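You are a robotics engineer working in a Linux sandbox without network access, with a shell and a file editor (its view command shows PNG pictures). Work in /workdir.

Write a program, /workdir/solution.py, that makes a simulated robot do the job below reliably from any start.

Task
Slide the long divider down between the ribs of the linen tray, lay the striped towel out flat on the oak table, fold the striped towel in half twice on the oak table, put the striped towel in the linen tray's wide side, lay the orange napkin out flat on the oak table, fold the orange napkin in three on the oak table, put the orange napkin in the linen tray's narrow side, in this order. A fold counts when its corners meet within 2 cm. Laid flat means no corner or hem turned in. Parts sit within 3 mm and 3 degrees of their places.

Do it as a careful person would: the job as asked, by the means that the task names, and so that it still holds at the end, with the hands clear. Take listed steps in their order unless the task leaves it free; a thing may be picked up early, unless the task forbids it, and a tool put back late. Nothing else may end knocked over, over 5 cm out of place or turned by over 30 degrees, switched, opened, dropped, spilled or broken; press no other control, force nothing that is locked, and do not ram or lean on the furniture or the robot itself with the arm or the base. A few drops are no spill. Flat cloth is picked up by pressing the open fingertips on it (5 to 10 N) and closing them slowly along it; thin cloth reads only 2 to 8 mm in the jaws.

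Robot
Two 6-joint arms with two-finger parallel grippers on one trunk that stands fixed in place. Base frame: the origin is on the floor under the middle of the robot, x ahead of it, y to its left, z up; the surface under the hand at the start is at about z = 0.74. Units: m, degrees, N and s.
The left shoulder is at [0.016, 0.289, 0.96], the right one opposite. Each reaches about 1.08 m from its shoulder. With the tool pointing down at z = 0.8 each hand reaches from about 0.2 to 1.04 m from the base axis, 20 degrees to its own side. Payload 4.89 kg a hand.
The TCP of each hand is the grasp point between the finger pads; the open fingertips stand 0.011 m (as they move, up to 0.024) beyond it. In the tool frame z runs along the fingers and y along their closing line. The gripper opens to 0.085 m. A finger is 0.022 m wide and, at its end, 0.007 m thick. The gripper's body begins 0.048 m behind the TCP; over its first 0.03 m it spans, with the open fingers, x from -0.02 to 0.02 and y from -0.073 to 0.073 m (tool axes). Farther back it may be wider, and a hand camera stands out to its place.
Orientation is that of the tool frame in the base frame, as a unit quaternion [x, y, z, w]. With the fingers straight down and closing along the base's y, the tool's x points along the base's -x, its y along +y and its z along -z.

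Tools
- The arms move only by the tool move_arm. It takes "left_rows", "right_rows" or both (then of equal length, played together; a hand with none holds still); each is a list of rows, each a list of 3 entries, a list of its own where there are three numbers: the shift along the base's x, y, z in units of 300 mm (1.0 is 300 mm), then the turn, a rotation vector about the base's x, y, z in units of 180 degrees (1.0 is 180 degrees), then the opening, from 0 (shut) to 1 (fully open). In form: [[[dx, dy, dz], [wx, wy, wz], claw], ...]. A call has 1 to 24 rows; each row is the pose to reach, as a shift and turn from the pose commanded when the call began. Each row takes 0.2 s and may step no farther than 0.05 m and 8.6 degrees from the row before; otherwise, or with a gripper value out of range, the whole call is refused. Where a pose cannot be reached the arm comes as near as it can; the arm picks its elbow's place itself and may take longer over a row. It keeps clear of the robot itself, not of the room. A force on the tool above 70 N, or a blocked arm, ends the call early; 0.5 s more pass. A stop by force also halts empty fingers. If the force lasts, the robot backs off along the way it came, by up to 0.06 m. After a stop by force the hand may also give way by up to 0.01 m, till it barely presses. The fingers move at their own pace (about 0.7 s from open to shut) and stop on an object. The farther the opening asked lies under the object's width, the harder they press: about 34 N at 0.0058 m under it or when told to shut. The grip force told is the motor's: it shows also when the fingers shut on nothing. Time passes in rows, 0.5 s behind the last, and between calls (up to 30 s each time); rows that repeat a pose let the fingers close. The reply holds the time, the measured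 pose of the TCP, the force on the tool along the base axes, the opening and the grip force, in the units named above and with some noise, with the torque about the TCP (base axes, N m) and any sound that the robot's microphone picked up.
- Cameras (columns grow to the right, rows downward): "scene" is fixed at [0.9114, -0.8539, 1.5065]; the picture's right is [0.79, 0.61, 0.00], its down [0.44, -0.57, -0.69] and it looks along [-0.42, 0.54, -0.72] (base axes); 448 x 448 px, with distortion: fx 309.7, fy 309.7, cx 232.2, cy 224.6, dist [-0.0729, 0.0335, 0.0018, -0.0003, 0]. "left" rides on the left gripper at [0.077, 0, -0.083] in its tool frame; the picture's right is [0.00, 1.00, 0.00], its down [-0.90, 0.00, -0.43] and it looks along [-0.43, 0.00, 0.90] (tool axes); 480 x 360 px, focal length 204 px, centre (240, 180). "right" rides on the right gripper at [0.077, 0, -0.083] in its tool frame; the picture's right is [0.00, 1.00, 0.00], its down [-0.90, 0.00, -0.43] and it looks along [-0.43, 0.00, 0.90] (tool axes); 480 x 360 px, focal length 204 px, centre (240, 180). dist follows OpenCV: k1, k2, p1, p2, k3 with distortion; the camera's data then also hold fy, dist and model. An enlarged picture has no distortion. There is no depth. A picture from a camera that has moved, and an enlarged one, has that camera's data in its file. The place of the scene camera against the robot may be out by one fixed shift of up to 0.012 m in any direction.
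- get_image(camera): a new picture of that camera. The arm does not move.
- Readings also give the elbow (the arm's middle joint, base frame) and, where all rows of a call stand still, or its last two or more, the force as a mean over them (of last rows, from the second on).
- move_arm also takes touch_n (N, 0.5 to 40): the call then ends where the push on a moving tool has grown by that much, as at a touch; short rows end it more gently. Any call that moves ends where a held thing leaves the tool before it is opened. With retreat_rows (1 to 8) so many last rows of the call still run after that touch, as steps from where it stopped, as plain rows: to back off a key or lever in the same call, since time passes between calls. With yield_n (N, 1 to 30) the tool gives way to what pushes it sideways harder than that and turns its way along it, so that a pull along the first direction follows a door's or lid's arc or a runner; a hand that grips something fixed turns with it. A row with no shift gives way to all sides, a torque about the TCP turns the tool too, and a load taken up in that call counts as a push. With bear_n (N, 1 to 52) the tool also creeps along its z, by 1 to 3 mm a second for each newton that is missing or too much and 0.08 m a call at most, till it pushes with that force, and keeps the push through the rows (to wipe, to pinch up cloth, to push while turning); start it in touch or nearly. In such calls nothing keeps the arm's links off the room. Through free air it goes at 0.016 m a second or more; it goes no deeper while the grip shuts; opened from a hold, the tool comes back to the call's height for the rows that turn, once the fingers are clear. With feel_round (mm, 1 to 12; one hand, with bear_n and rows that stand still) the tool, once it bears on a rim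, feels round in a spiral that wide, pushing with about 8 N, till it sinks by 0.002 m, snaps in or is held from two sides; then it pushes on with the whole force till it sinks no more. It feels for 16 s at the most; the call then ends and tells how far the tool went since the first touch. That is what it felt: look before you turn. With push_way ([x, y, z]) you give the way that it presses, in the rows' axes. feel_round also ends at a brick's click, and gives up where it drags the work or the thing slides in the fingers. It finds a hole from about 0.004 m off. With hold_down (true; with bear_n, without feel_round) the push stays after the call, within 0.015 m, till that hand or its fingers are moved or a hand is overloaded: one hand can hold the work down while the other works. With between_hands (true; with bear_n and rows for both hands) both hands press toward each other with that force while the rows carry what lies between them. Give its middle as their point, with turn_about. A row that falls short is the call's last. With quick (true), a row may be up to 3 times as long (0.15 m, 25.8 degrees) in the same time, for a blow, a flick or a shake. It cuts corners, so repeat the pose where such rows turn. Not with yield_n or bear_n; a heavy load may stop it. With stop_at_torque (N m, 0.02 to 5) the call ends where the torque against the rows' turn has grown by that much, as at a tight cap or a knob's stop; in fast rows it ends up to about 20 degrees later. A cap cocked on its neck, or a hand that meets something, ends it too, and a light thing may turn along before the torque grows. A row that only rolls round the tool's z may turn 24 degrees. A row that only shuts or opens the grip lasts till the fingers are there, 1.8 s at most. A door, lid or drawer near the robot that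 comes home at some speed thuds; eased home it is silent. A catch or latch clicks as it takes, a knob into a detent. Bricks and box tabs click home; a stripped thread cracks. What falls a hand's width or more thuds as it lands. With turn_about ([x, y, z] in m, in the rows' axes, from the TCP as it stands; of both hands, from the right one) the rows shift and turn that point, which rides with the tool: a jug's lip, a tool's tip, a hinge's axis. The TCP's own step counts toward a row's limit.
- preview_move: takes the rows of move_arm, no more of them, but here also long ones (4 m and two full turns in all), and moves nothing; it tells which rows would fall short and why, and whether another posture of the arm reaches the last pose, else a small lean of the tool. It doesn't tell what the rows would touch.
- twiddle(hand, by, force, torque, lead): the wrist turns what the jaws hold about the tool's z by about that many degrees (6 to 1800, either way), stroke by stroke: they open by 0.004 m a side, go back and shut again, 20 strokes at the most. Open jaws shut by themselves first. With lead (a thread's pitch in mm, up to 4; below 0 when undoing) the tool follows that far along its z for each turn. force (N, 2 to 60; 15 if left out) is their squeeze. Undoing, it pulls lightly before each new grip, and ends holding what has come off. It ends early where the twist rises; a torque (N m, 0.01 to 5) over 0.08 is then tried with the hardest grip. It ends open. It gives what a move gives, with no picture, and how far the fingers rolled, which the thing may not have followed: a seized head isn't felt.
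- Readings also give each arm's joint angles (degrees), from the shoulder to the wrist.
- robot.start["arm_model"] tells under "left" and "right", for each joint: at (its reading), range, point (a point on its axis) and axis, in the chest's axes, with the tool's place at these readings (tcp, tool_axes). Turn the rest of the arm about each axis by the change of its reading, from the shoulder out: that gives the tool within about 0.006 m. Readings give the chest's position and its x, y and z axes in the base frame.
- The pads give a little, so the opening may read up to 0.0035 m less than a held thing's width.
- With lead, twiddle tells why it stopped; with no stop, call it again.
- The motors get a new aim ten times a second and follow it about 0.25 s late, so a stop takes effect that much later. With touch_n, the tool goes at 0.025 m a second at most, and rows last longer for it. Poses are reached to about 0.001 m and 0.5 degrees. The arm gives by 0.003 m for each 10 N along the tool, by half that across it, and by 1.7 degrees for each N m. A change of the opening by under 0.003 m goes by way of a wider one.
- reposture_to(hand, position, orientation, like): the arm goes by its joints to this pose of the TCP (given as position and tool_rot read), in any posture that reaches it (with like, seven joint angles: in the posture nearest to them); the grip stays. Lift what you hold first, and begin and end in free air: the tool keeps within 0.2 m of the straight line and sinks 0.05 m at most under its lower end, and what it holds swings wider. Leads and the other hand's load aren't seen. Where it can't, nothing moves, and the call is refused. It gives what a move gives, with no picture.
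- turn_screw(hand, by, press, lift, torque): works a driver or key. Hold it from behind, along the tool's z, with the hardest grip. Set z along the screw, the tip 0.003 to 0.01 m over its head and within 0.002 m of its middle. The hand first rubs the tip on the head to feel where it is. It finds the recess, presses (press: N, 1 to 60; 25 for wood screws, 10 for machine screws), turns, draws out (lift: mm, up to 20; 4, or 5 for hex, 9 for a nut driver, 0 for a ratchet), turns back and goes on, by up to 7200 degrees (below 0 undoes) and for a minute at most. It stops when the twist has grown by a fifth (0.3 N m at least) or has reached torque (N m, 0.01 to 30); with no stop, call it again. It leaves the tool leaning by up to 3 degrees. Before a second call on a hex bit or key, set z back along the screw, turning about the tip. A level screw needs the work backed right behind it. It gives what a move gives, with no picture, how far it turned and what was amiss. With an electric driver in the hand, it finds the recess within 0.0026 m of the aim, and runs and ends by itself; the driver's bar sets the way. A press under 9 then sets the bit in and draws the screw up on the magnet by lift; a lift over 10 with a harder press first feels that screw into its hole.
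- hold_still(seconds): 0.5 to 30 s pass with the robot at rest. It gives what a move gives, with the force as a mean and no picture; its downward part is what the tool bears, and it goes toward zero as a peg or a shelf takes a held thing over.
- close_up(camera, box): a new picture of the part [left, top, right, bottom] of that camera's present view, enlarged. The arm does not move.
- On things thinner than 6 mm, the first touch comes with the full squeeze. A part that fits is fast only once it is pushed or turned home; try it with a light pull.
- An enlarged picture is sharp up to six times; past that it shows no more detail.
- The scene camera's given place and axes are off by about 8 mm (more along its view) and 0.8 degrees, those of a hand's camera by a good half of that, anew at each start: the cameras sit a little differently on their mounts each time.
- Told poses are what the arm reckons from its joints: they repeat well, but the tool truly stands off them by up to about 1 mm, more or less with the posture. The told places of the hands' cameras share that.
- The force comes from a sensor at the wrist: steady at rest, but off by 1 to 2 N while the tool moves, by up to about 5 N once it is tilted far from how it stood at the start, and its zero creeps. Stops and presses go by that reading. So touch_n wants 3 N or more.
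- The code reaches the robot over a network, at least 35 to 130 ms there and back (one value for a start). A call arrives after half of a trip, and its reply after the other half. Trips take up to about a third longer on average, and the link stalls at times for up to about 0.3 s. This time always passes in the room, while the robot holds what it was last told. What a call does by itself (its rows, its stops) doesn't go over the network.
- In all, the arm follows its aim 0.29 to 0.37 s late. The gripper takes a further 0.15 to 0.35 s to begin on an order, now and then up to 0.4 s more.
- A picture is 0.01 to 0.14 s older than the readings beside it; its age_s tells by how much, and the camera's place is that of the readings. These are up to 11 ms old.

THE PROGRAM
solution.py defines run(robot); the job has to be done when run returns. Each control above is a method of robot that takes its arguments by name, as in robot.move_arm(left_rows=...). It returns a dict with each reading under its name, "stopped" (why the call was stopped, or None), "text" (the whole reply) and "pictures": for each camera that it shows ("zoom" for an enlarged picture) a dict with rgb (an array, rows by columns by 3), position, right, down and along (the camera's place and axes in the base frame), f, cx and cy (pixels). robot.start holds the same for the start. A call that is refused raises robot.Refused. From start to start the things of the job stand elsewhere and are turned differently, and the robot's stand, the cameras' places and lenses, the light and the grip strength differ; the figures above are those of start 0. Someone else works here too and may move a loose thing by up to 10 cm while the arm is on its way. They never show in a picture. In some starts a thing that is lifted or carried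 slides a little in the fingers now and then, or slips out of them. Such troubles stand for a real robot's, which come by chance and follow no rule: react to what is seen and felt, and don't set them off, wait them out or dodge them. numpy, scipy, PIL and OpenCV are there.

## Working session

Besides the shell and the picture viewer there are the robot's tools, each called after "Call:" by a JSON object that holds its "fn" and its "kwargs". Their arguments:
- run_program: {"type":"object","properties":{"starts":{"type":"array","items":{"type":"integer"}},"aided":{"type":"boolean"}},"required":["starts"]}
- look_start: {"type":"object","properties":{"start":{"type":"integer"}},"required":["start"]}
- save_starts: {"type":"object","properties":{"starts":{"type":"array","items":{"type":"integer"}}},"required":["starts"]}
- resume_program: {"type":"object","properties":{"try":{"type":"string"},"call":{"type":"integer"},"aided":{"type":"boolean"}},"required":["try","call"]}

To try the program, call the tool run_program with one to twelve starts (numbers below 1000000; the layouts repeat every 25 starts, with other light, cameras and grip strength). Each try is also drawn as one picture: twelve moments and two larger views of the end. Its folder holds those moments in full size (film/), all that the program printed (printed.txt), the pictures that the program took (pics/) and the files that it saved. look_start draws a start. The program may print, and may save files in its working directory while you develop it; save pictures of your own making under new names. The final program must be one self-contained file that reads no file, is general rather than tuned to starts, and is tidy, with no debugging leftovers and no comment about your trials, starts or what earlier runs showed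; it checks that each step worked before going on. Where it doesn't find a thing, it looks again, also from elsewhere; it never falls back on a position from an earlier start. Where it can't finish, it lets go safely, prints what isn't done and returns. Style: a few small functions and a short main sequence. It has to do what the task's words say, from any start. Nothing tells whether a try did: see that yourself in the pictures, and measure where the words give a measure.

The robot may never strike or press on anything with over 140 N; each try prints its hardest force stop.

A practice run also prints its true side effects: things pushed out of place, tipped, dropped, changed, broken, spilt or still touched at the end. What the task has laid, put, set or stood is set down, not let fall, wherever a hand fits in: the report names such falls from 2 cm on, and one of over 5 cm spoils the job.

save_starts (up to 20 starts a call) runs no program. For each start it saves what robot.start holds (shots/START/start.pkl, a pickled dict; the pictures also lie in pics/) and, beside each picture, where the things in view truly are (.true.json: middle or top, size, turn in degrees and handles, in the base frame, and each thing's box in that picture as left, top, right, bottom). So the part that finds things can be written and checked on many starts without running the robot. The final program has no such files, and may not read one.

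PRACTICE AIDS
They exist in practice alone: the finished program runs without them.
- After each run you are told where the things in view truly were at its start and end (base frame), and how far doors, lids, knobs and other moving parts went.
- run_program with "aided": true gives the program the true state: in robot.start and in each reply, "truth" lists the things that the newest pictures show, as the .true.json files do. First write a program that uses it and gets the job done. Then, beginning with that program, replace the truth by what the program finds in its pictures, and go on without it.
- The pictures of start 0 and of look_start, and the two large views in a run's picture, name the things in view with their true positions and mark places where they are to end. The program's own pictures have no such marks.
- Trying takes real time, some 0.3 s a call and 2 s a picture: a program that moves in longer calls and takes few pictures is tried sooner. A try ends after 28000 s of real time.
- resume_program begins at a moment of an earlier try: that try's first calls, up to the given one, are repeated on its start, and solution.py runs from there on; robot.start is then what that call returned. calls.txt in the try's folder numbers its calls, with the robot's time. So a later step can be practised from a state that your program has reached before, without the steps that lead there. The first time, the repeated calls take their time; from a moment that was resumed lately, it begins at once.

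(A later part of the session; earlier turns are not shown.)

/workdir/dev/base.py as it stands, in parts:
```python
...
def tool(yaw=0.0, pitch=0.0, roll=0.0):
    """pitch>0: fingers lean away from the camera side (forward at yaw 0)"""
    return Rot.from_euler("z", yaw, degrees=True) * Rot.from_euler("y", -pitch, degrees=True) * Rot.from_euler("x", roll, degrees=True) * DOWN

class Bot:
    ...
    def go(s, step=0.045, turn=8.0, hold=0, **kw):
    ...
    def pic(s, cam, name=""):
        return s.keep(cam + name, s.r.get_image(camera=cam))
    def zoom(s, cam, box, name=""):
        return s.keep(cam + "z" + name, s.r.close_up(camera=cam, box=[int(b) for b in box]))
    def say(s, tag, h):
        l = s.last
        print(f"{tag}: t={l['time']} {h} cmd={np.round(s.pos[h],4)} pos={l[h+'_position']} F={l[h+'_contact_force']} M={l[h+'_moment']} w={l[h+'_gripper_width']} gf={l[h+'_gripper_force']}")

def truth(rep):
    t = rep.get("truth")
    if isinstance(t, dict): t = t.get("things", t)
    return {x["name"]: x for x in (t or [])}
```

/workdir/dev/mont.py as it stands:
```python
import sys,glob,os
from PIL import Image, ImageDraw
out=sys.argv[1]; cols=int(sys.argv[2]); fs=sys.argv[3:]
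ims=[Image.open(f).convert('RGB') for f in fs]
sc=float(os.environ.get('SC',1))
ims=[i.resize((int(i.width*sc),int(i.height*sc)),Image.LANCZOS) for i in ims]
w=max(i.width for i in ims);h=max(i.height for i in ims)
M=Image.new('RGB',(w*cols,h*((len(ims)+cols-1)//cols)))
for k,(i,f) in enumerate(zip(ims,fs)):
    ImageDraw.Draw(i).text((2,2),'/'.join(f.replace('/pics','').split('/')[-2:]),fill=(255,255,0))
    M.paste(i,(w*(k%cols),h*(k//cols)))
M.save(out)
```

View /workdir/pics/m1.png

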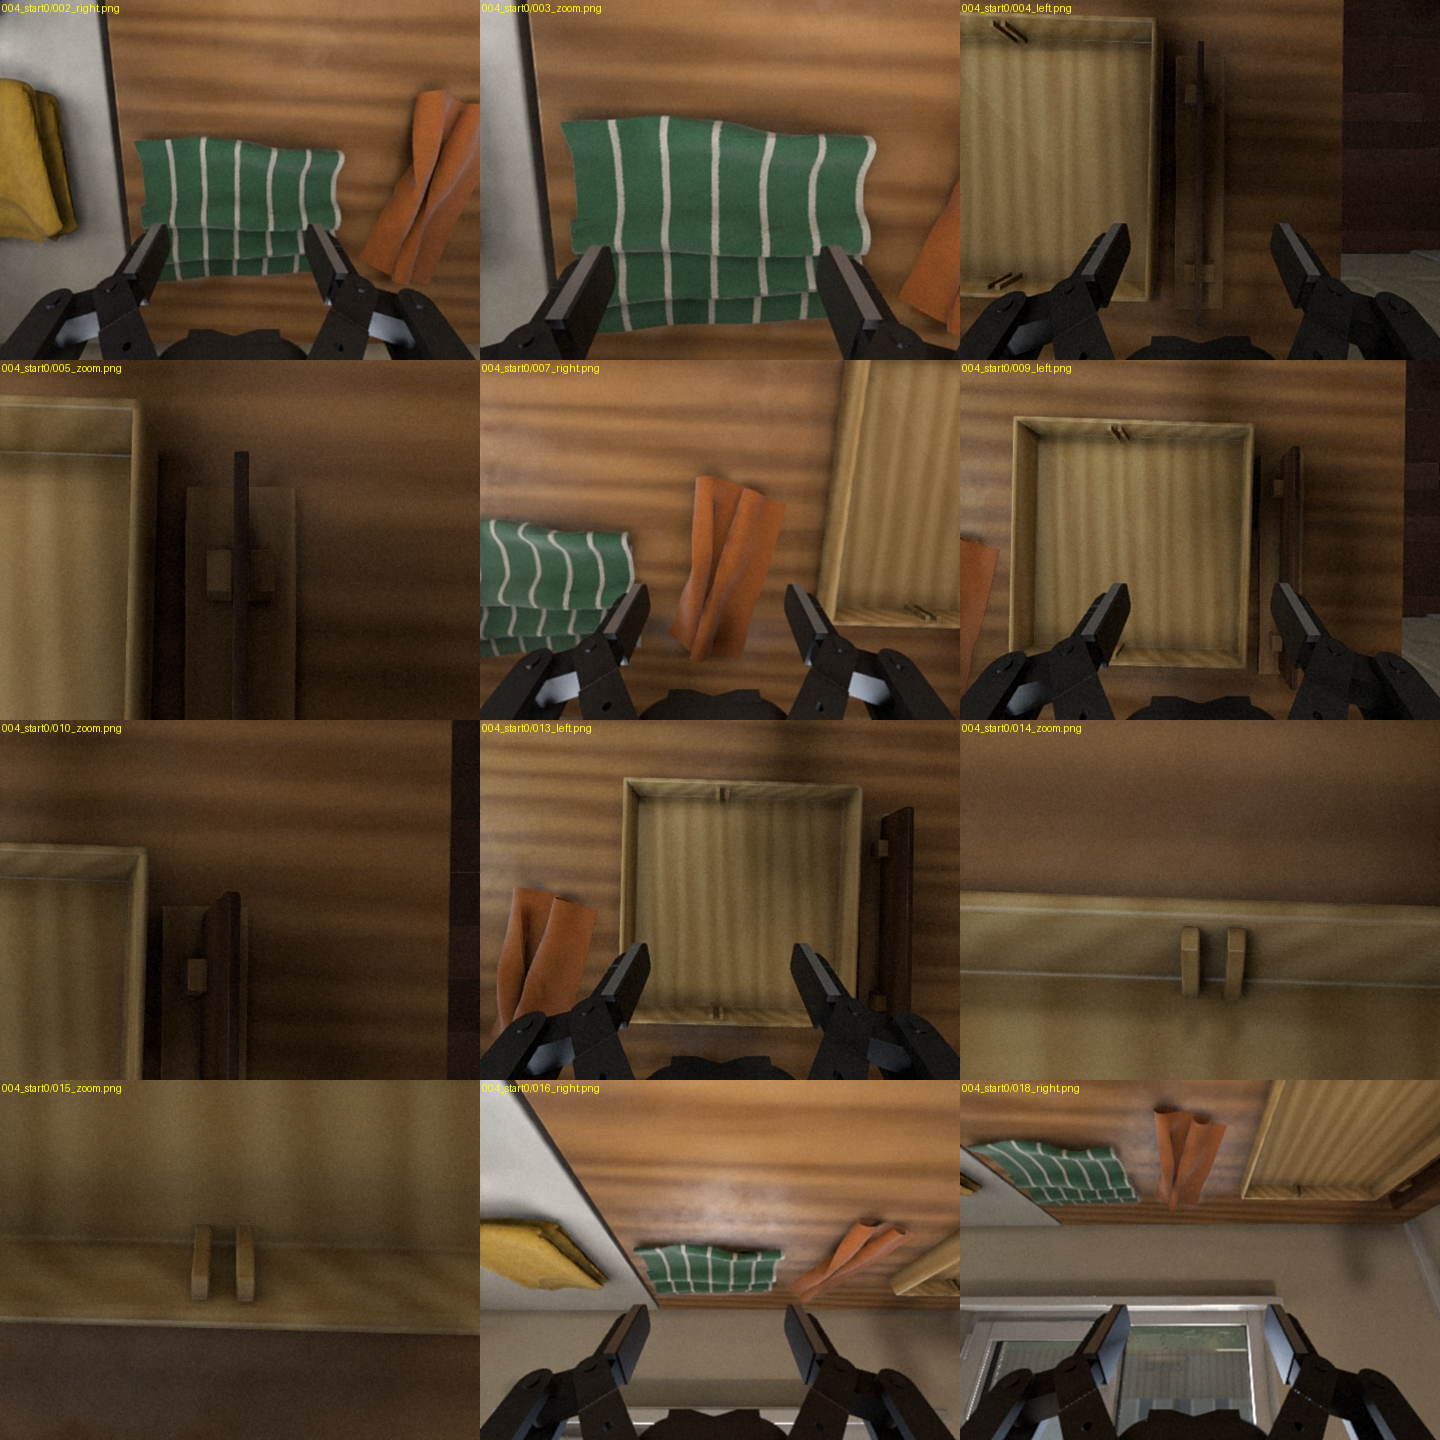

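```bash
cd /workdir; python3 - <<'E'
import pickle,numpy as np,cv2
def ray(p,uv):
    K=np.array([[p['f'],0,p['cx']],[0,p.get('fy',p['f']),p['cy']],[0,0,1]])
    x,y=cv2.undistortPoints(np.array([[uv]],float),K,np.array(p.get('dist',np.zeros(5)),float))[0,0]
    d=x*p['right']+y*p['down']+p['along']; return d/np.linalg.norm(d)
A=np.zeros((3,3));B=np.zeros(3);L=[]
for s,t,uv in [(9,(.68,.22),(97,128)),(11,(.58,.17),(116,119)),(1,(.63,.07),(103,241)),(14,(.68,.12),(79,648-448)),(6,(.68,.17),(120,1019-896))]:
    p=pickle.load(open(f'shots/{s}/start.pkl','rb'))['pictures']['scene']
    o=p['position']-np.array([*t,0]);d=ray(p,uv);M=np.eye(3)-np.outer(d,d);A+=M;B+=M@o;L.append((o,M))
X=np.linalg.solve(A,B);print(X,[np.linalg.norm(M@(X-o)) for o,M in L])
for s in range(25):
    P=pickle.load(open(f'shots/{s}/start.pkl','rb'))['pictures']
    print(s,P['scene']['f'],P['scene'].get('model'),P['left']['f'],P['right']['f'],P['left']['along'],P['right']['along'],P['left']['rgb'].mean((0,1)).round(),P['right']['rgb'].mean((0,1)).round())
E
cat > dev/e2.py <<'E'
def show(b, name, tag):
    t = truth(b.r.get_image(camera="scene")).get(name)
    print(tag, t and {k: t[k] for k in t if k in ("centre", "own_corners", "top_z", "lies_open")})
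    return t
def pinch(b, h, xy, rot, claw=0.5, force=7):
    b.go(**{h: ([xy[0], xy[1], 0.80], rot, claw)})
    b.go(**{h: ([xy[0], xy[1], 0.775],)})
    b.go(**{h: ([xy[0], xy[1], 0.74],)}, touch_n=4, step=0.005); b.say("touch", h)
    b.pic(h)
    b.go(**{h: (None, None, 0.0)}, rows=10, hold=2, bear_n=force); b.say("shut", h); print(b.last["text"][:300])
    b.pic(h)
def run(robot):
    b = Bot(robot)
    T = truth(robot.start)
    c = np.array(T["striped towel"]["own_corners"])
    tw = np.array(T["striped towel"]["centre"]); nk = np.array(T["orange napkin"]["centre"])
    t0 = time.time()
    b.go(right=([nk[0] - 0.2, nk[1] + 0.05, 0.80], tool(-15, 10)), left=([0.5, 0.4, 1.0],))
    b.zoom("right", [120, 0, 360, 180])
    b.go(right=([tw[0], tw[1] - 0.1, 0.95], tool(90, 10)))
    b.go(right=([tw[0], tw[1] - 0.2, 0.82], tool(90, 10)))
    b.zoom("right", [80, 0, 400, 240])
    b.go(right=([tw[0] - 0.1, tw[1], 0.95], tool(90, 0)))
    m = (c[0] + c[1]) / 2
    pinch(b, "right", m + [0.015, 0, 0], tool(90), 0.7)
    p = b.pos["right"]
    b.go(right=(p + [-0.02, 0, 0.05],), step=0.02); b.say("lift", "right"); b.pic("right")
    show(b, "striped towel", "lift")
    b.go(right=(p + [-0.18, 0, 0.05],), step=0.02); b.say("drag", "right")
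    show(b, "striped towel", "drag1")
    b.go(right=(p + [-0.34, 0.03, 0.03],), step=0.02); b.say("drag", "right")
    show(b, "striped towel", "drag2")
    b.go(right=(p + [-0.35, 0.03, 0.005],), step=0.02); b.say("down", "right")
    b.go(right=(None, None, 0.6), rows=3)
    b.go(right=(p + [-0.25, 0.03, 0.2],))
    show(b, "striped towel", "rel")
    b.go(right=(p + [-0.1, 0.03, 0.25], tool(0, -15), 1)); b.pic("right")
    print(time.time() - t0)
E
cat dev/base.py dev/e2.py > solution.py
```

```text
[0.32782756 0.14029635 1.05235163] [np.float64(0.01524655214788095), np.float64(0.00869973686246919), np.float64(0.013475902669935987), np.float64(0.036416105250362124), np.float64(0.001273232279742086)]
0 309.7 radial 204.5 204.5 [ 4.294e-01  5.000e-04 -9.031e-01] [ 4.299e-01  7.000e-04 -9.028e-01] [79. 61. 40.] [106.  85.  62.]
1 464.6 radial 204.5 204.5 [ 0.4291  0.002  -0.9032] [ 0.4295  0.0022 -0.9031] [95. 71. 48.] [101.  82.  60.]
2 276.6 radial 204.5 204.5 [ 4.300e-01 -3.000e-04 -9.029e-01] [ 4.292e-01 -2.000e-04 -9.032e-01] [118.  87.  57.] [112.  81.  52.]
3 350.8 radial 204.5 204.5 [ 4.307e-01 -5.000e-04 -9.025e-01] [ 4.309e-01 -9.000e-04 -9.024e-01] [102.  75.  50.] [104.  83.  61.]
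4 322.6 radial 204.5 204.5 [ 0.4297 -0.0012 -0.903 ] [ 4.295e-01 -4.000e-04 -9.031e-01] [89. 67. 43.] [90. 66. 43.]
5 332.9 radial 204.5 204.5 [ 4.303e-01  3.000e-04 -9.027e-01] [ 4.306e-01  6.000e-04 -9.025e-01] [104.  81.  55.] [110.  90.  66.]
6 413.1 radial 204.5 204.5 [ 4.304e-01 -9.000e-04 -9.027e-01] [ 4.301e-01 -7.000e-04 -9.027e-01] [100.  80.  56.] [105.  86.  63.]
7 281.1 radial 204.5 204.5 [ 4.293e-01  9.000e-04 -9.032e-01] [ 4.297e-01  5.000e-04 -9.031e-01] [105.  77.  49.] [115.  89.  63.]
8 321.7 radial 204.5 204.5 [ 4.295e-01 -5.000e-04 -9.031e-01] [ 4.300e-01  3.000e-04 -9.028e-01] [104.  73.  47.] [151. 117.  81.]
9 435.2 radial 204.5 204.5 [ 4.292e-01 -3.000e-04 -9.032e-01] [ 0.4299  0.0015 -0.9029] [138.  93.  56.] [135. 103.  76.]
10 271.7 radial 204.5 204.5 [ 0.4298  0.0019 -0.9029] [ 0.431   0.0015 -0.9024] [99. 69. 42.] [117.  89.  62.]
11 398.5 radial 204.5 204.5 [ 0.4305  0.0012 -0.9026] [ 0.4316  0.0014 -0.9021] [115.  87.  58.] [143. 112.  79.]
12 285.9 radial 204.5 204.5 [ 0.4279 -0.0036 -0.9038] [ 0.4289 -0.0017 -0.9033] [96. 70. 44.] [107.  83.  57.]
13 470.1 radial 204.5 204.5 [ 4.316e-01 -1.000e-04 -9.021e-01] [ 4.324e-01  7.000e-04 -9.016e-01] [84. 65. 45.] [98. 77. 56.]
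14 432.9 radial 204.5 204.5 [ 0.4301 -0.0015 -0.9028] [ 4.304e-01 -3.000e-04 -9.026e-01] [92. 63. 39.] [78. 61. 43.]
15 425.6 radial 204.5 204.5 [ 0.43   -0.0013 -0.9028] [ 0.4313 -0.0011 -0.9022] [85. 60. 44.] [98. 81. 64.]
16 341.7 radial 204.5 204.5 [ 4.300e-01 -1.000e-04 -9.028e-01] [ 0.4311  0.001  -0.9023] [147. 108.  74.] [111.  86.  60.]
17 399.4 radial 204.5 204.5 [ 0.4324 -0.0013 -0.9017] [ 0.4324 -0.0021 -0.9017] [116.  88.  58.] [130. 106.  76.]
18 327.8 radial 204.5 204.5 [ 4.305e-01  3.000e-04 -9.026e-01] [ 0.4304  0.0013 -0.9027] [111.  81.  57.] [120.  87.  61.]
19 302.4 radial 204.5 204.5 [ 0.4308  0.001  -0.9025] [ 4.332e-01  4.000e-04 -9.013e-01] [98. 71. 44.] [107.  86.  59.]
20 323.8 radial 204.5 204.5 [ 4.309e-01 -5.000e-04 -9.024e-01] [ 4.304e-01 -9.000e-04 -9.027e-01] [90. 69. 43.] [95. 71. 46.]
21 335.2 radial 204.5 204.5 [ 4.295e-01 -1.000e-04 -9.030e-01] [ 4.268e-01  1.000e-04 -9.043e-01] [96. 74. 50.] [105.  88.  66.]
22 289.8 radial 204.5 204.5 [ 4.307e-01 -6.000e-04 -9.025e-01] [ 4.297e-01  2.000e-04 -9.030e-01] [109.  82.  52.] [139. 117.  82.]
23 352.3 radial 204.5 204.5 [ 4.317e-01 -7.000e-04 -9.020e-01] [ 4.315e-01  1.000e-04 -9.021e-01] [100.  74.  51.] [96. 76. 55.]
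24 430.7 radial 204.5 204.5 [ 4.301e-01  3.000e-04 -9.028e-01] [ 4.290e-01  4.000e-04 -9.033e-01] [113.  83.  55.] [94. 74. 52.]
```

Call:
{"fn": "run_program", "kwargs": {"starts": [0], "aided": true}}

```text
start 0: the program ran to its end; ended at 31 s after 25 calls; force stops 0; side effects: none; picture: runs/005_start0/film.png
truly, at the start (base frame, m): linen tray middle [0.591, 0.185, 0.762], turned -92.0 degrees; long divider middle [0.626, 0.418, 0.777], turned 0.0 degrees; striped towel middle [0.74, -0.418, 0.745], its own corners [[0.664, -0.275, 0.741], [0.654, -0.558, 0.741], [0.855, -0.56, 0.741], [0.835, -0.274, 0.741]], 48% lying open; oak table top [0.58, 0.02, 0.74], turned -90.0 degrees; linen tray's wide side top [0.593, 0.256, 0.745], turned -92.0 degrees; orange napkin middle [0.71, -0.145, 0.748], its own corners [[0.571, -0.144, 0.742], [0.812, -0.228, 0.741], [0.861, -0.111, 0.741], [0.604, -0.048, 0.741]], 45% lying open; linen tray's narrow side top [0.589, 0.084, 0.745], turned -92.0 degrees; divider stand middle [0.626, 0.418, 0.755], turned 0.0 degrees
truly, at the end (base frame, m): linen tray middle [0.591, 0.185, 0.762], turned -92.0 degrees; long divider middle [0.626, 0.418, 0.777], turned 0.0 degrees; striped towel middle [0.742, -0.418, 0.745], its own corners [[0.663, -0.277, 0.741], [0.652, -0.559, 0.741], [0.855, -0.56, 0.741], [0.835, -0.274, 0.741]], 47% lying open; oak table top [0.58, 0.02, 0.74], turned -90.0 degrees; linen tray's wide side top [0.593, 0.256, 0.745], turned -92.0 degrees; orange napkin middle [0.71, -0.145, 0.748], its own corners [[0.571, -0.144, 0.742], [0.812, -0.228, 0.741], [0.861, -0.111, 0.741], [0.604, -0.048, 0.741]], 45% lying open; linen tray's narrow side top [0.589, 0.084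, 0.745], turned -92.0 degrees; divider stand middle [0.626, 0.418, 0.755], turned 0.0 degrees
   stopped: stopped in row 6 (right hand): the force on the tool changed by as much as was asked; the commanded pose now lies on the row's line, as far along as the tool got
touch: t=13.9 right cmd=[ 0.6743 -0.4169  0.7609] pos=[0.6743, -0.4169, 0.7609] F=[0.7, 0.2, 1.6] M=[-0.01, 0.12, -0.03] w=0.06 gf=1.2
   stopped: stopped in row 5 (right hand): the held thing left the tool; the commanded pose is now the measured one
shut: t=16.5 right cmd=[ 0.6736 -0.4168  0.7656] pos=[0.6736, -0.4168, 0.7656] F=[0.4, 0.6, 1.0] M=[-0.08, 0.01, -0.03] w=0.0299 gf=0.1
time: 16.5
left_position: [0.5, 0.3997, 1.0001]
left_tool_rot: [0.0, 1.0, -0.001, 0.0]
left_contact_force: [0.1, -0.2, 0.0]
left_mean force: [0.15, 0.36, -0.07]
left_moment: [0.03, 0.02, 0.0]
left_gripper_width: 0.0853
left_gripper_force: 0.1
left_joint angles: [-15.1, -6.2, 0.0, 117.2, 110.9, 89.9,
lift: t=17.9 right cmd=[ 0.6536 -0.4168  0.8156] pos=[0.6538, -0.4171, 0.8156] F=[0.4, 0.1, 0.1] M=[0.01, 0.03, -0.04] w=0.0 gf=27.5
lift {'centre': [0.742, -0.418, 0.745], 'top_z': 0.766, 'own_corners': [[0.663, -0.277, 0.741], [0.652, -0.559, 0.741], [0.855, -0.56, 0.741], [0.835, -0.274, 0.741]], 'lies_open': 0.47}
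drag: t=20.3 right cmd=[ 0.4936 -0.4168  0.8156] pos=[0.4938, -0.4172, 0.8153] F=[0.2, 0.0, -0.2] M=[0.02, 0.01, 0.0] w=0.0 gf=27.0
drag1 {'centre': [0.742, -0.418, 0.745], 'top_z': 0.766, 'own_corners': [[0.663, -0.277, 0.741], [0.652, -0.559, 0.741], [0.855, -0.56, 0.741], [0.835, -0.274, 0.741]], 'lies_open': 0.47}
drag: t=22.9 right cmd=[ 0.3336 -0.3868  0.7956] pos=[0.3336, -0.3869, 0.795] F=[0.2, 0.3, 0.3] M=[-0.02, 0.02, -0.01] w=0.0 gf=27.4
drag2 {'centre': [0.742, -0.418, 0.745], 'top_z': 0.766, 'own_corners': [[0.663, -0.277, 0.741], [0.652, -0.559, 0.741], [0.855, -0.56, 0.741], [0.835, -0.274, 0.741]], 'lies_open': 0.47}
down: t=24.1 right cmd=[ 0.3236 -0.3868  0.7706] pos=[0.328, -0.3875, 0.7803] F=[0.0, 0.5, 0.1] M=[-0.06, -0.02, 0.0] w=0.0 gf=26.8
rel {'centre': [0.742, -0.418, 0.745], 'top_z': 0.766, 'own_corners': [[0.663, -0.277, 0.741], [0.652, -0.559, 0.741], [0.855, -0.56, 0.741], [0.835, -0.274, 0.741]], 'lies_open': 0.47}
38.980937242507935
```

```bash
cd /workdir; R=$(ls -d runs/* | tail -1); cat $R/printed.txt | cut -c1-260 | grep -v ^left_; python3 dev/mont.py pics/m1.png 3 $(ls $R/pics/*.png | grep -v -e 000_ | head -10 | sed 4d)
```

```text
   stopped: stopped in row 6 (right hand): the force on the tool changed by as much as was asked; the commanded pose now lies on the row's line, as far along as the tool got
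touch: t=13.9 right cmd=[ 0.6743 -0.4169  0.7609] pos=[0.6743, -0.4169, 0.7609] F=[0.7, 0.2, 1.6] M=[-0.01, 0.12, -0.03] w=0.06 gf=1.2
   stopped: stopped in row 5 (right hand): the held thing left the tool; the commanded pose is now the measured one
shut: t=16.5 right cmd=[ 0.6736 -0.4168  0.7656] pos=[0.6736, -0.4168, 0.7656] F=[0.4, 0.6, 1.0] M=[-0.08, 0.01, -0.03] w=0.0299 gf=0.1
time: 16.5
lift: t=17.9 right cmd=[ 0.6536 -0.4168  0.8156] pos=[0.6538, -0.4171, 0.8156] F=[0.4, 0.1, 0.1] M=[0.01, 0.03, -0.04] w=0.0 gf=27.5
lift {'centre': [0.742, -0.418, 0.745], 'top_z': 0.766, 'own_corners': [[0.663, -0.277, 0.741], [0.652, -0.559, 0.741], [0.855, -0.56, 0.741], [0.835, -0.274, 0.741]], 'lies_open': 0.47}
drag: t=20.3 right cmd=[ 0.4936 -0.4168  0.8156] pos=[0.4938, -0.4172, 0.8153] F=[0.2, 0.0, -0.2] M=[0.02, 0.01, 0.0] w=0.0 gf=27.0
drag1 {'centre': [0.742, -0.418, 0.745], 'top_z': 0.766, 'own_corners': [[0.663, -0.277, 0.741], [0.652, -0.559, 0.741], [0.855, -0.56, 0.741], [0.835, -0.274, 0.741]], 'lies_open': 0.47}
drag: t=22.9 right cmd=[ 0.3336 -0.3868  0.7956] pos=[0.3336, -0.3869, 0.795] F=[0.2, 0.3, 0.3] M=[-0.02, 0.02, -0.01] w=0.0 gf=27.4
drag2 {'centre': [0.742, -0.418, 0.745], 'top_z': 0.766, 'own_corners': [[0.663, -0.277, 0.741], [0.652, -0.559, 0.741], [0.855, -0.56, 0.741], [0.835, -0.274, 0.741]], 'lies_open': 0.47}
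down: t=24.1 right cmd=[ 0.3236 -0.3868  0.7706] pos=[0.328, -0.3875, 0.7803] F=[0.0, 0.5, 0.1] M=[-0.06, -0.02, 0.0] w=0.0 gf=26.8
rel {'centre': [0.742, -0.418, 0.745], 'top_z': 0.766, 'own_corners': [[0.663, -0.277, 0.741], [0.652, -0.559, 0.741], [0.855, -0.56, 0.741], [0.835, -0.274, 0.741]], 'lies_open': 0.47}
38.980937242507935
```

View /workdir/pics/m1.png

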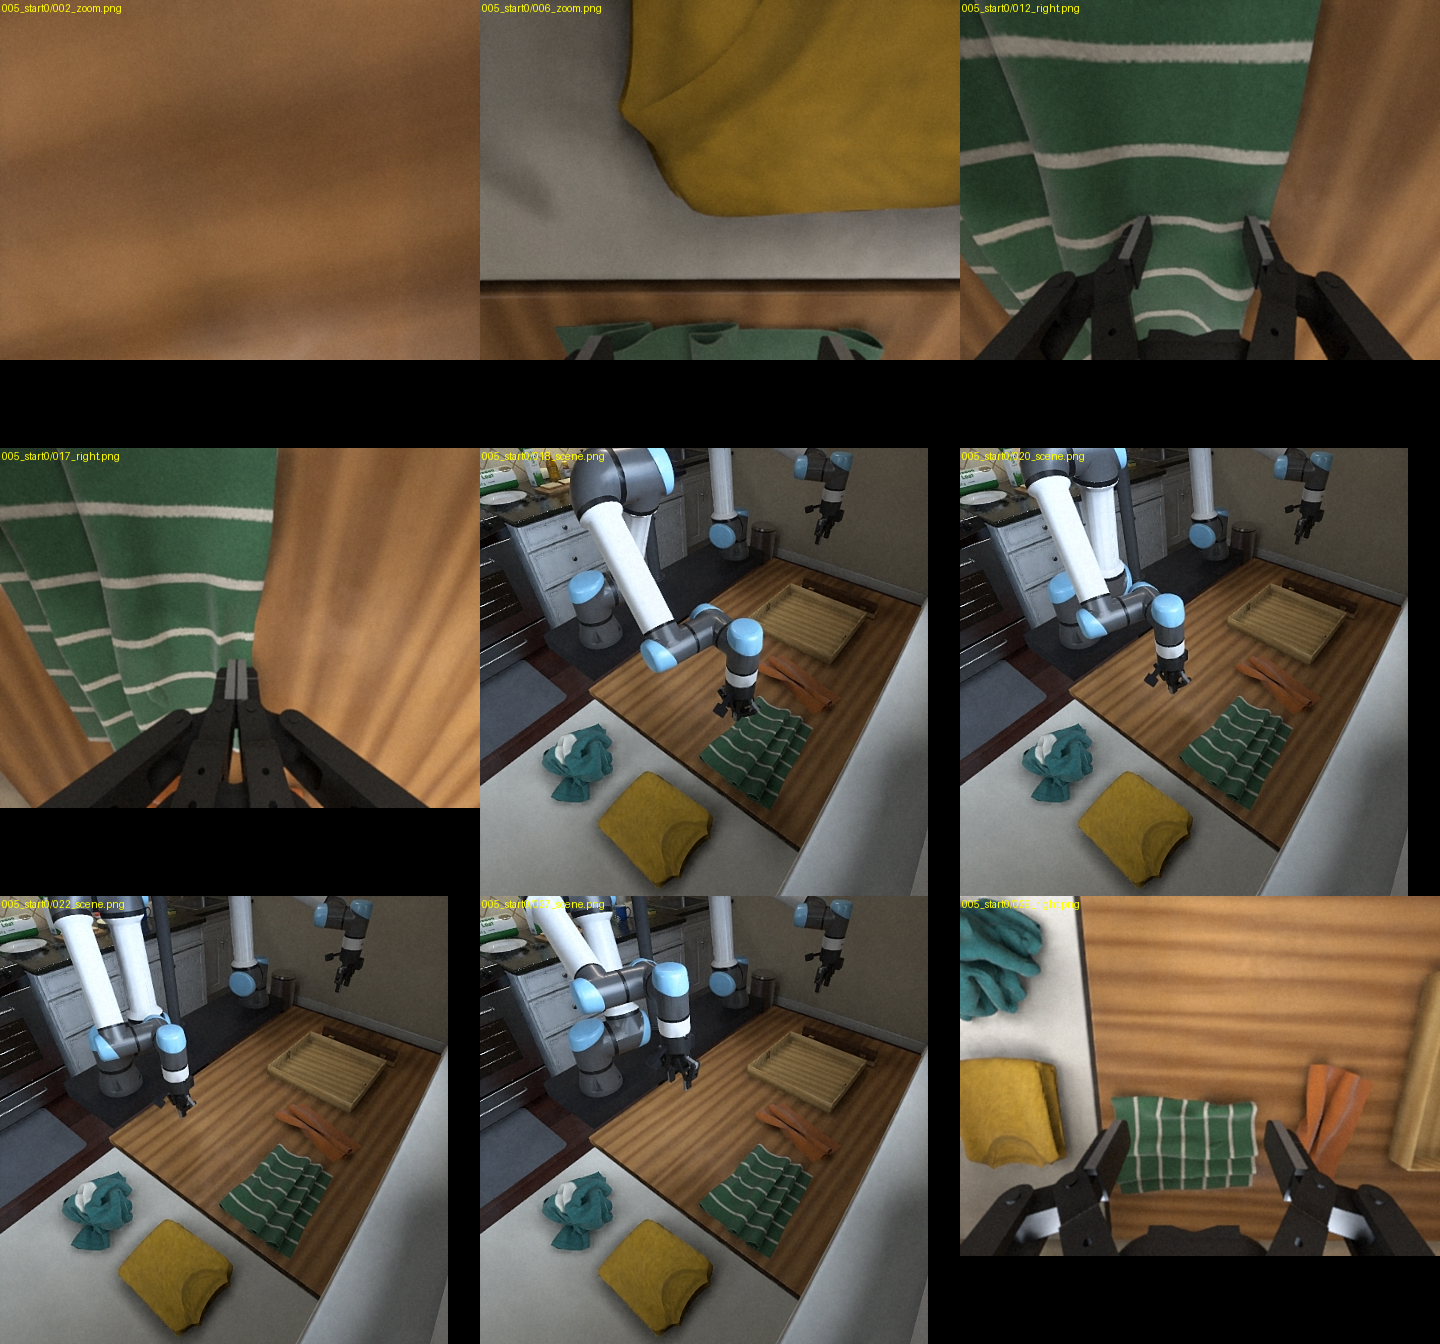

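```bash
cd /workdir; cat >> dev/base.py <<'E'

def show(b, name, tag, box=None):
    r = b.r.close_up(camera="scene", box=box) if box else b.r.get_image(camera="scene")
    t = truth(r).get(name)
    print(tag, t and {k: t[k] for k in t if k in ("own_corners", "top_z", "lies_open")})
    return t
E
cat > dev/e2.py <<'E'
BOX = [100, 150, 380, 360]
def pinch(b, h, xy, rot, claw=0.5, force=7):
    b.go(**{h: ([xy[0], xy[1], 0.80], rot, claw)})
    b.go(**{h: ([xy[0], xy[1], 0.775],)})
    b.go(**{h: ([xy[0], xy[1], 0.74],)}, touch_n=4, step=0.005); b.say("touch", h)
    b.go(**{h: (None,)}, rows=4, bear_n=force); b.say("bear", h)
    for k in range(4):
        b.claw[h] = b.last[h + "_gripper_width"] / 0.085
        b.go(**{h: (None, None, 0.0)}, rows=1 + int(b.claw[h] * 16), hold=2, bear_n=force); b.say("shut", h)
        if not b.last["stopped"]: break
    b.zoom(h, [120, 150, 360, 330])
def run(robot):
    b = Bot(robot)
    T = truth(robot.start)
    c = np.array(T["striped towel"]["own_corners"])
    t0 = time.time()
    m = (c[0] + c[1]) / 2
    pinch(b, "right", m + [0.015, 0, 0], tool(90), 0.7)
    p = b.pos["right"]
    b.go(right=(p + [-0.02, 0, 0.05],), step=0.02); b.say("lift", "right"); b.zoom("right", [120, 150, 360, 330])
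    show(b, "striped towel", "lift", BOX)
    b.go(right=(p + [-0.15, 0, 0.05],), step=0.02); b.say("drag", "right")
    show(b, "striped towel", "drag1", BOX)
    b.go(right=(p + [-0.31, 0.03, 0.03],), step=0.02); b.say("drag", "right")
    show(b, "striped towel", "drag2", BOX)
    b.go(right=(p + [-0.32, 0.03, 0.005],), step=0.02); b.say("down", "right")
    b.go(right=(None, None, 0.6), rows=3)
    b.go(right=(p + [-0.25, 0.03, 0.2],))
    show(b, "striped towel", "rel", BOX)
    print(time.time() - t0)
E
cat dev/base.py dev/e2.py > solution.py
```

```text
(no output)
```

Call:
{"fn": "run_program", "kwargs": {"starts": [0], "aided": true}}

```text
start 0: the program ran to its end; ended at 30 s after 17 calls; force stops 0; side effects: none; picture: runs/006_start0/film.png
truly, at the start (base frame, m): linen tray middle [0.591, 0.185, 0.762], turned -92.0 degrees; long divider middle [0.626, 0.418, 0.777], turned 0.0 degrees; striped towel middle [0.74, -0.418, 0.745], its own corners [[0.664, -0.275, 0.741], [0.654, -0.558, 0.741], [0.855, -0.56, 0.741], [0.835, -0.274, 0.741]], 48% lying open; oak table top [0.58, 0.02, 0.74], turned -90.0 degrees; linen tray's wide side top [0.593, 0.256, 0.745], turned -92.0 degrees; orange napkin middle [0.71, -0.145, 0.748], its own corners [[0.571, -0.144, 0.742], [0.812, -0.228, 0.741], [0.861, -0.111, 0.741], [0.604, -0.048, 0.741]], 45% lying open; linen tray's narrow side top [0.589, 0.084, 0.745], turned -92.0 degrees; divider stand middle [0.626, 0.418, 0.755], turned 0.0 degrees
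truly, at the end (base frame, m): linen tray middle [0.591, 0.185, 0.762], turned -92.0 degrees; long divider middle [0.626, 0.418, 0.777], turned 0.0 degrees; striped towel middle [0.485, -0.395, 0.742], its own corners [[0.426, -0.251, 0.741], [0.376, -0.535, 0.741], [0.632, -0.546, 0.741], [0.634, -0.26, 0.741]], 66% lying open; oak table top [0.58, 0.02, 0.74], turned -90.0 degrees; linen tray's wide side top [0.593, 0.256, 0.745], turned -92.0 degrees; orange napkin middle [0.71, -0.145, 0.748], its own corners [[0.571, -0.144, 0.742], [0.812, -0.228, 0.741], [0.861, -0.111, 0.741], [0.604, -0.048, 0.741]], 45% lying open; linen tray's narrow side top [0.589, 0.084, 0.745], turned -92.0 degrees; divider stand middle [0.626, 0.418, 0.755], turned 0.0 degrees; teal t-shirt middle [0.389, -0.759, 0.773], its own corners (two of the hem, then the upper outer ends) [[0.434, -0.753, 0.743], [0.393, -0.747, 0.741], [0.342, -0.687, 0.741], [0.408, -0.861, 0.741]], the middle of its top edge [0.335, -0.773, 0.747], 21% lying open
   stopped: stopped in row 6 (right hand): the force on the tool changed by as much as was asked; the commanded pose now lies on the row's line, as far along as the tool got
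touch: t=5.8 right cmd=[ 0.674  -0.4164  0.7607] pos=[0.674, -0.4164, 0.7607] F=[-0.3, 0.5, 2.0] M=[-0.06, -0.02, -0.01] w=0.0597 gf=0.5
bear: t=7.3 right cmd=[ 0.6741 -0.4164  0.7602] pos=[0.6741, -0.4164, 0.7602] F=[-0.5, 0.2, 6.7] M=[0.02, 0.18, -0.02] w=0.06 gf=2.0
shut: t=17.9 right cmd=[ 0.6745 -0.4167  0.7661] pos=[0.6745, -0.4167, 0.7661] F=[0.5, 1.5, 6.8] M=[-0.05, 0.05, -0.01] w=0.0064 gf=5.0
lift: t=19.9 right cmd=[ 0.6545 -0.4167  0.8161] pos=[0.6538, -0.4167, 0.8131] F=[0.0, 0.8, 0.0] M=[-0.07, -0.01, -0.03] w=0.002 gf=33.7
lift {'top_z': 0.804, 'own_corners': [[0.658, -0.281, 0.741], [0.648, -0.554, 0.741], [0.855, -0.56, 0.741], [0.835, -0.274, 0.741]], 'lies_open': 0.47}
drag: t=22.2 right cmd=[ 0.5245 -0.4167  0.8161] pos=[0.5245, -0.4167, 0.8131] F=[0.5, 0.4, 0.1] M=[-0.04, 0.04, -0.01] w=0.002 gf=34.1
drag1 {'top_z': 0.804, 'own_corners': [[0.532, -0.281, 0.741], [0.529, -0.556, 0.741], [0.803, -0.56, 0.741], [0.785, -0.273, 0.741]], 'lies_open': 0.63}
drag: t=24.8 right cmd=[ 0.3645 -0.3867  0.7961] pos=[0.3638, -0.3864, 0.7934] F=[1.1, 0.7, 0.6] M=[-0.07, 0.13, 0.0] w=0.002 gf=33.7
drag2 {'top_z': 0.784, 'own_corners': [[0.427, -0.253, 0.741], [0.373, -0.531, 0.75], [0.638, -0.547, 0.741], [0.64, -0.261, 0.741]], 'lies_open': 0.65}
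down: t=25.9 right cmd=[ 0.3545 -0.3867  0.7711] pos=[0.3542, -0.3867, 0.7685] F=[0.9, 0.2, 2.7] M=[-0.06, -0.03, 0.03] w=0.002 gf=33.6
rel {'top_z': 0.761, 'own_corners': [[0.426, -0.251, 0.741], [0.376, -0.535, 0.741], [0.632, -0.546, 0.741], [0.634, -0.26, 0.741]], 'lies_open': 0.66}
80.1473937034607
```

```bash
cd /workdir; R=$(ls -d runs/* | tail -1); python3 dev/mont.py pics/m1.png 3 $(ls $R/pics/*.png | grep -v -e 000_ )
```

```text
(no output)
```

View /workdir/pics/m1.png

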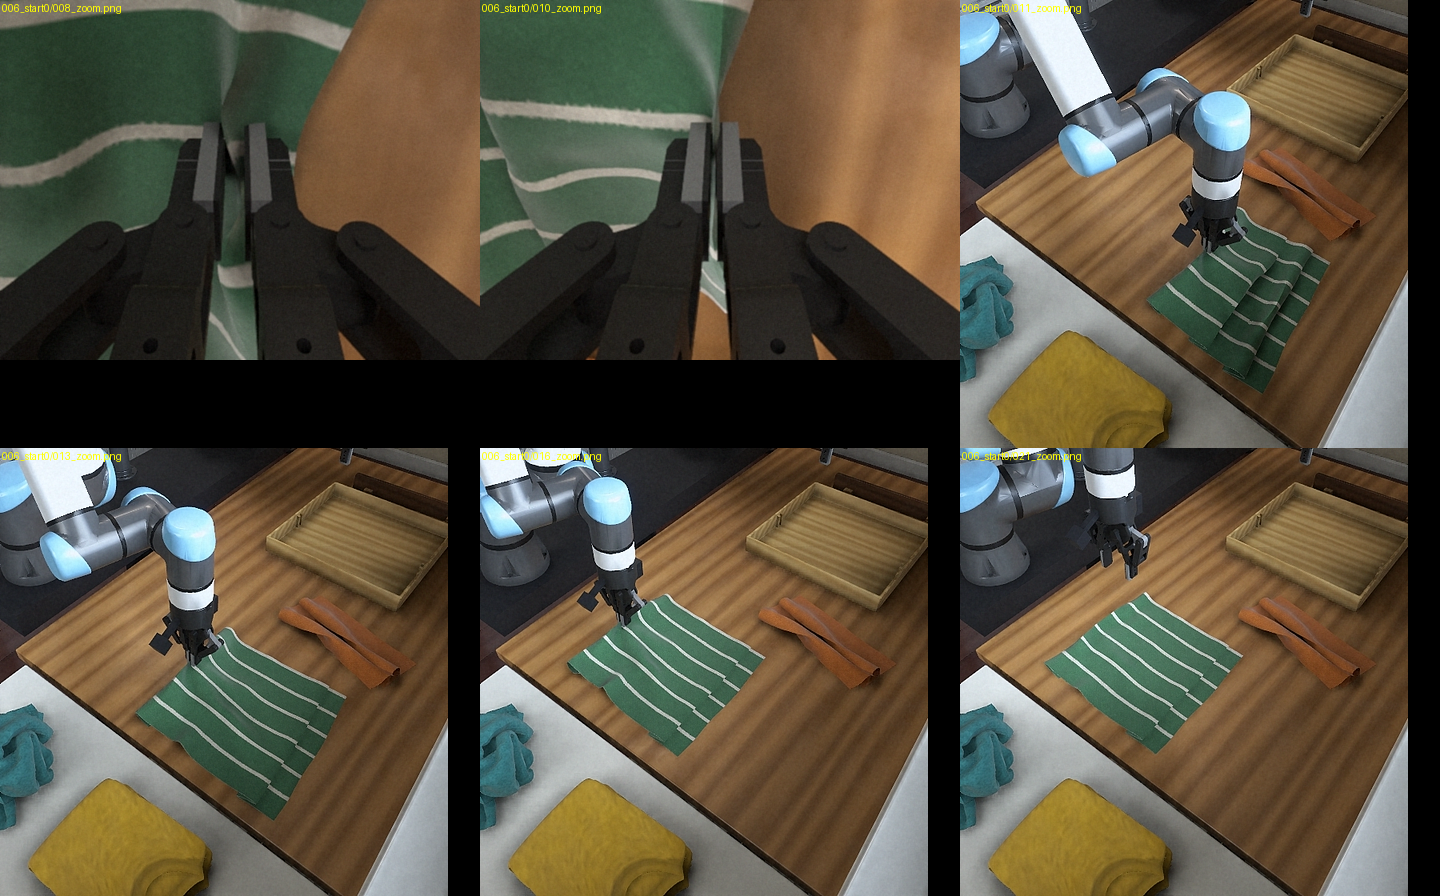

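```bash
cd /workdir; cat > dev/e3.py <<'E'
CAM = np.array([0.077, 0, -0.083])
def view(c, yaw, pitch):
    r = tool(yaw, pitch)
    return (np.array(c) - r.apply(CAM), r, 1.0)
def run(robot):
    b = Bot(robot)
    t0 = time.time()
    T = truth(robot.start)
    tr = np.array(T["linen tray"]["centre"]); tw = np.array(T["striped towel"]["centre"]); nk = np.array(T["orange napkin"]["centre"])
    b.go(left=view([0.6, 0.38, 1.25], 0, -5), right=view([0.62, -0.25, 1.22], 0, 0))
    b.pic("left", "over"); b.pic("right", "over")
    b.go(left=view([tr[0], tr[1], 1.22], 0, -10), right=view([0.66, -0.32, 1.12], 0, 0)); b.pic("left", "tray"); b.pic("right", "over")
    b.go(left=view([tr[0], tr[1], 1.22], 80, -10), right=([0.45, -0.45, 1.05], tool(0))); b.pic("left", "tray")
    b.go(left=view([tr[0], tr[1] + 0.12, 1.18], -80, 5)); b.pic("left", "tray")
    b.go(left=view([tr[0], tr[1] + 0.05, 1.07], 0, -22)); r = b.pic("left", "tray")
    d = truth(r)["long divider"]; dv = np.array(d["centre"]); yaw = d["yaw"]
    b.go(left=view([dv[0], dv[1], 1.08], yaw, -22)); b.pic("left", "div")
    b.zoom("left", [160, 0, 320, 120], "div"); b.zoom("left", [160, 230, 320, 350], "div")
    b.go(right=view([tr[0] - 0.1, tr[1] - 0.15, 1.15], 45, 15)); b.pic("right", "tray"); b.say("v", "right")
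    b.go(right=view([tr[0] - 0.05, tr[1] - 0.15, 1.12], 110, 10)); b.pic("right", "tray"); b.say("v", "right")
    b.go(right=view([tr[0] - 0.15, tr[1] - 0.22, 1.08], -10, 15)); b.pic("right", "tray"); b.say("v", "right")
    b.go(right=view([tr[0], tr[1] - 0.33, 1.0], 90, 30), left=([dv[0], dv[1], 0.86], tool(yaw), 0.6)); b.pic("right", "tray"); b.say("v", "right")
    r = b.pic("left", "hover")
    d = truth(r).get("long divider", d); print(dv, d); dv = np.array(d["centre"]); yaw = d["yaw"]
    b.go(left=([dv[0], dv[1], 0.86], tool(yaw), 0.45))
    b.go(left=([dv[0], dv[1], 0.792],), step=0.02)
    b.go(left=(None, None, 0.0)); b.say("grip", "left")
    b.pic("left", "grip")
    b.go(left=([dv[0], dv[1], 0.845],), step=0.015); b.say("lift", "left")
    b.pic("left", "lift")
    t = truth(b.pic("right", "lift")); w = np.array(t["linen tray's wide side"]["top"]); n = np.array(t["linen tray's narrow side"]["top"])
    s = n + (w - n) * 71 / 172; yaw = t["linen tray"]["yaw"] + 90
    b.go(left=([s[0], s[1], 0.84], tool(yaw)), step=0.03); b.say("over", "left")
    b.pic("left", "above"); print(truth(b.pic("right", "above")).get("long divider"))
    b.go(left=([s[0], s[1], 0.78],), step=0.004, touch_n=8); b.say("in", "left")
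    b.pic("left", "in"); print(truth(b.pic("right", "in")).get("long divider"))
    print(time.time() - t0)
E
cat dev/base.py dev/e3.py > solution.py
```

```text
(no output)
```

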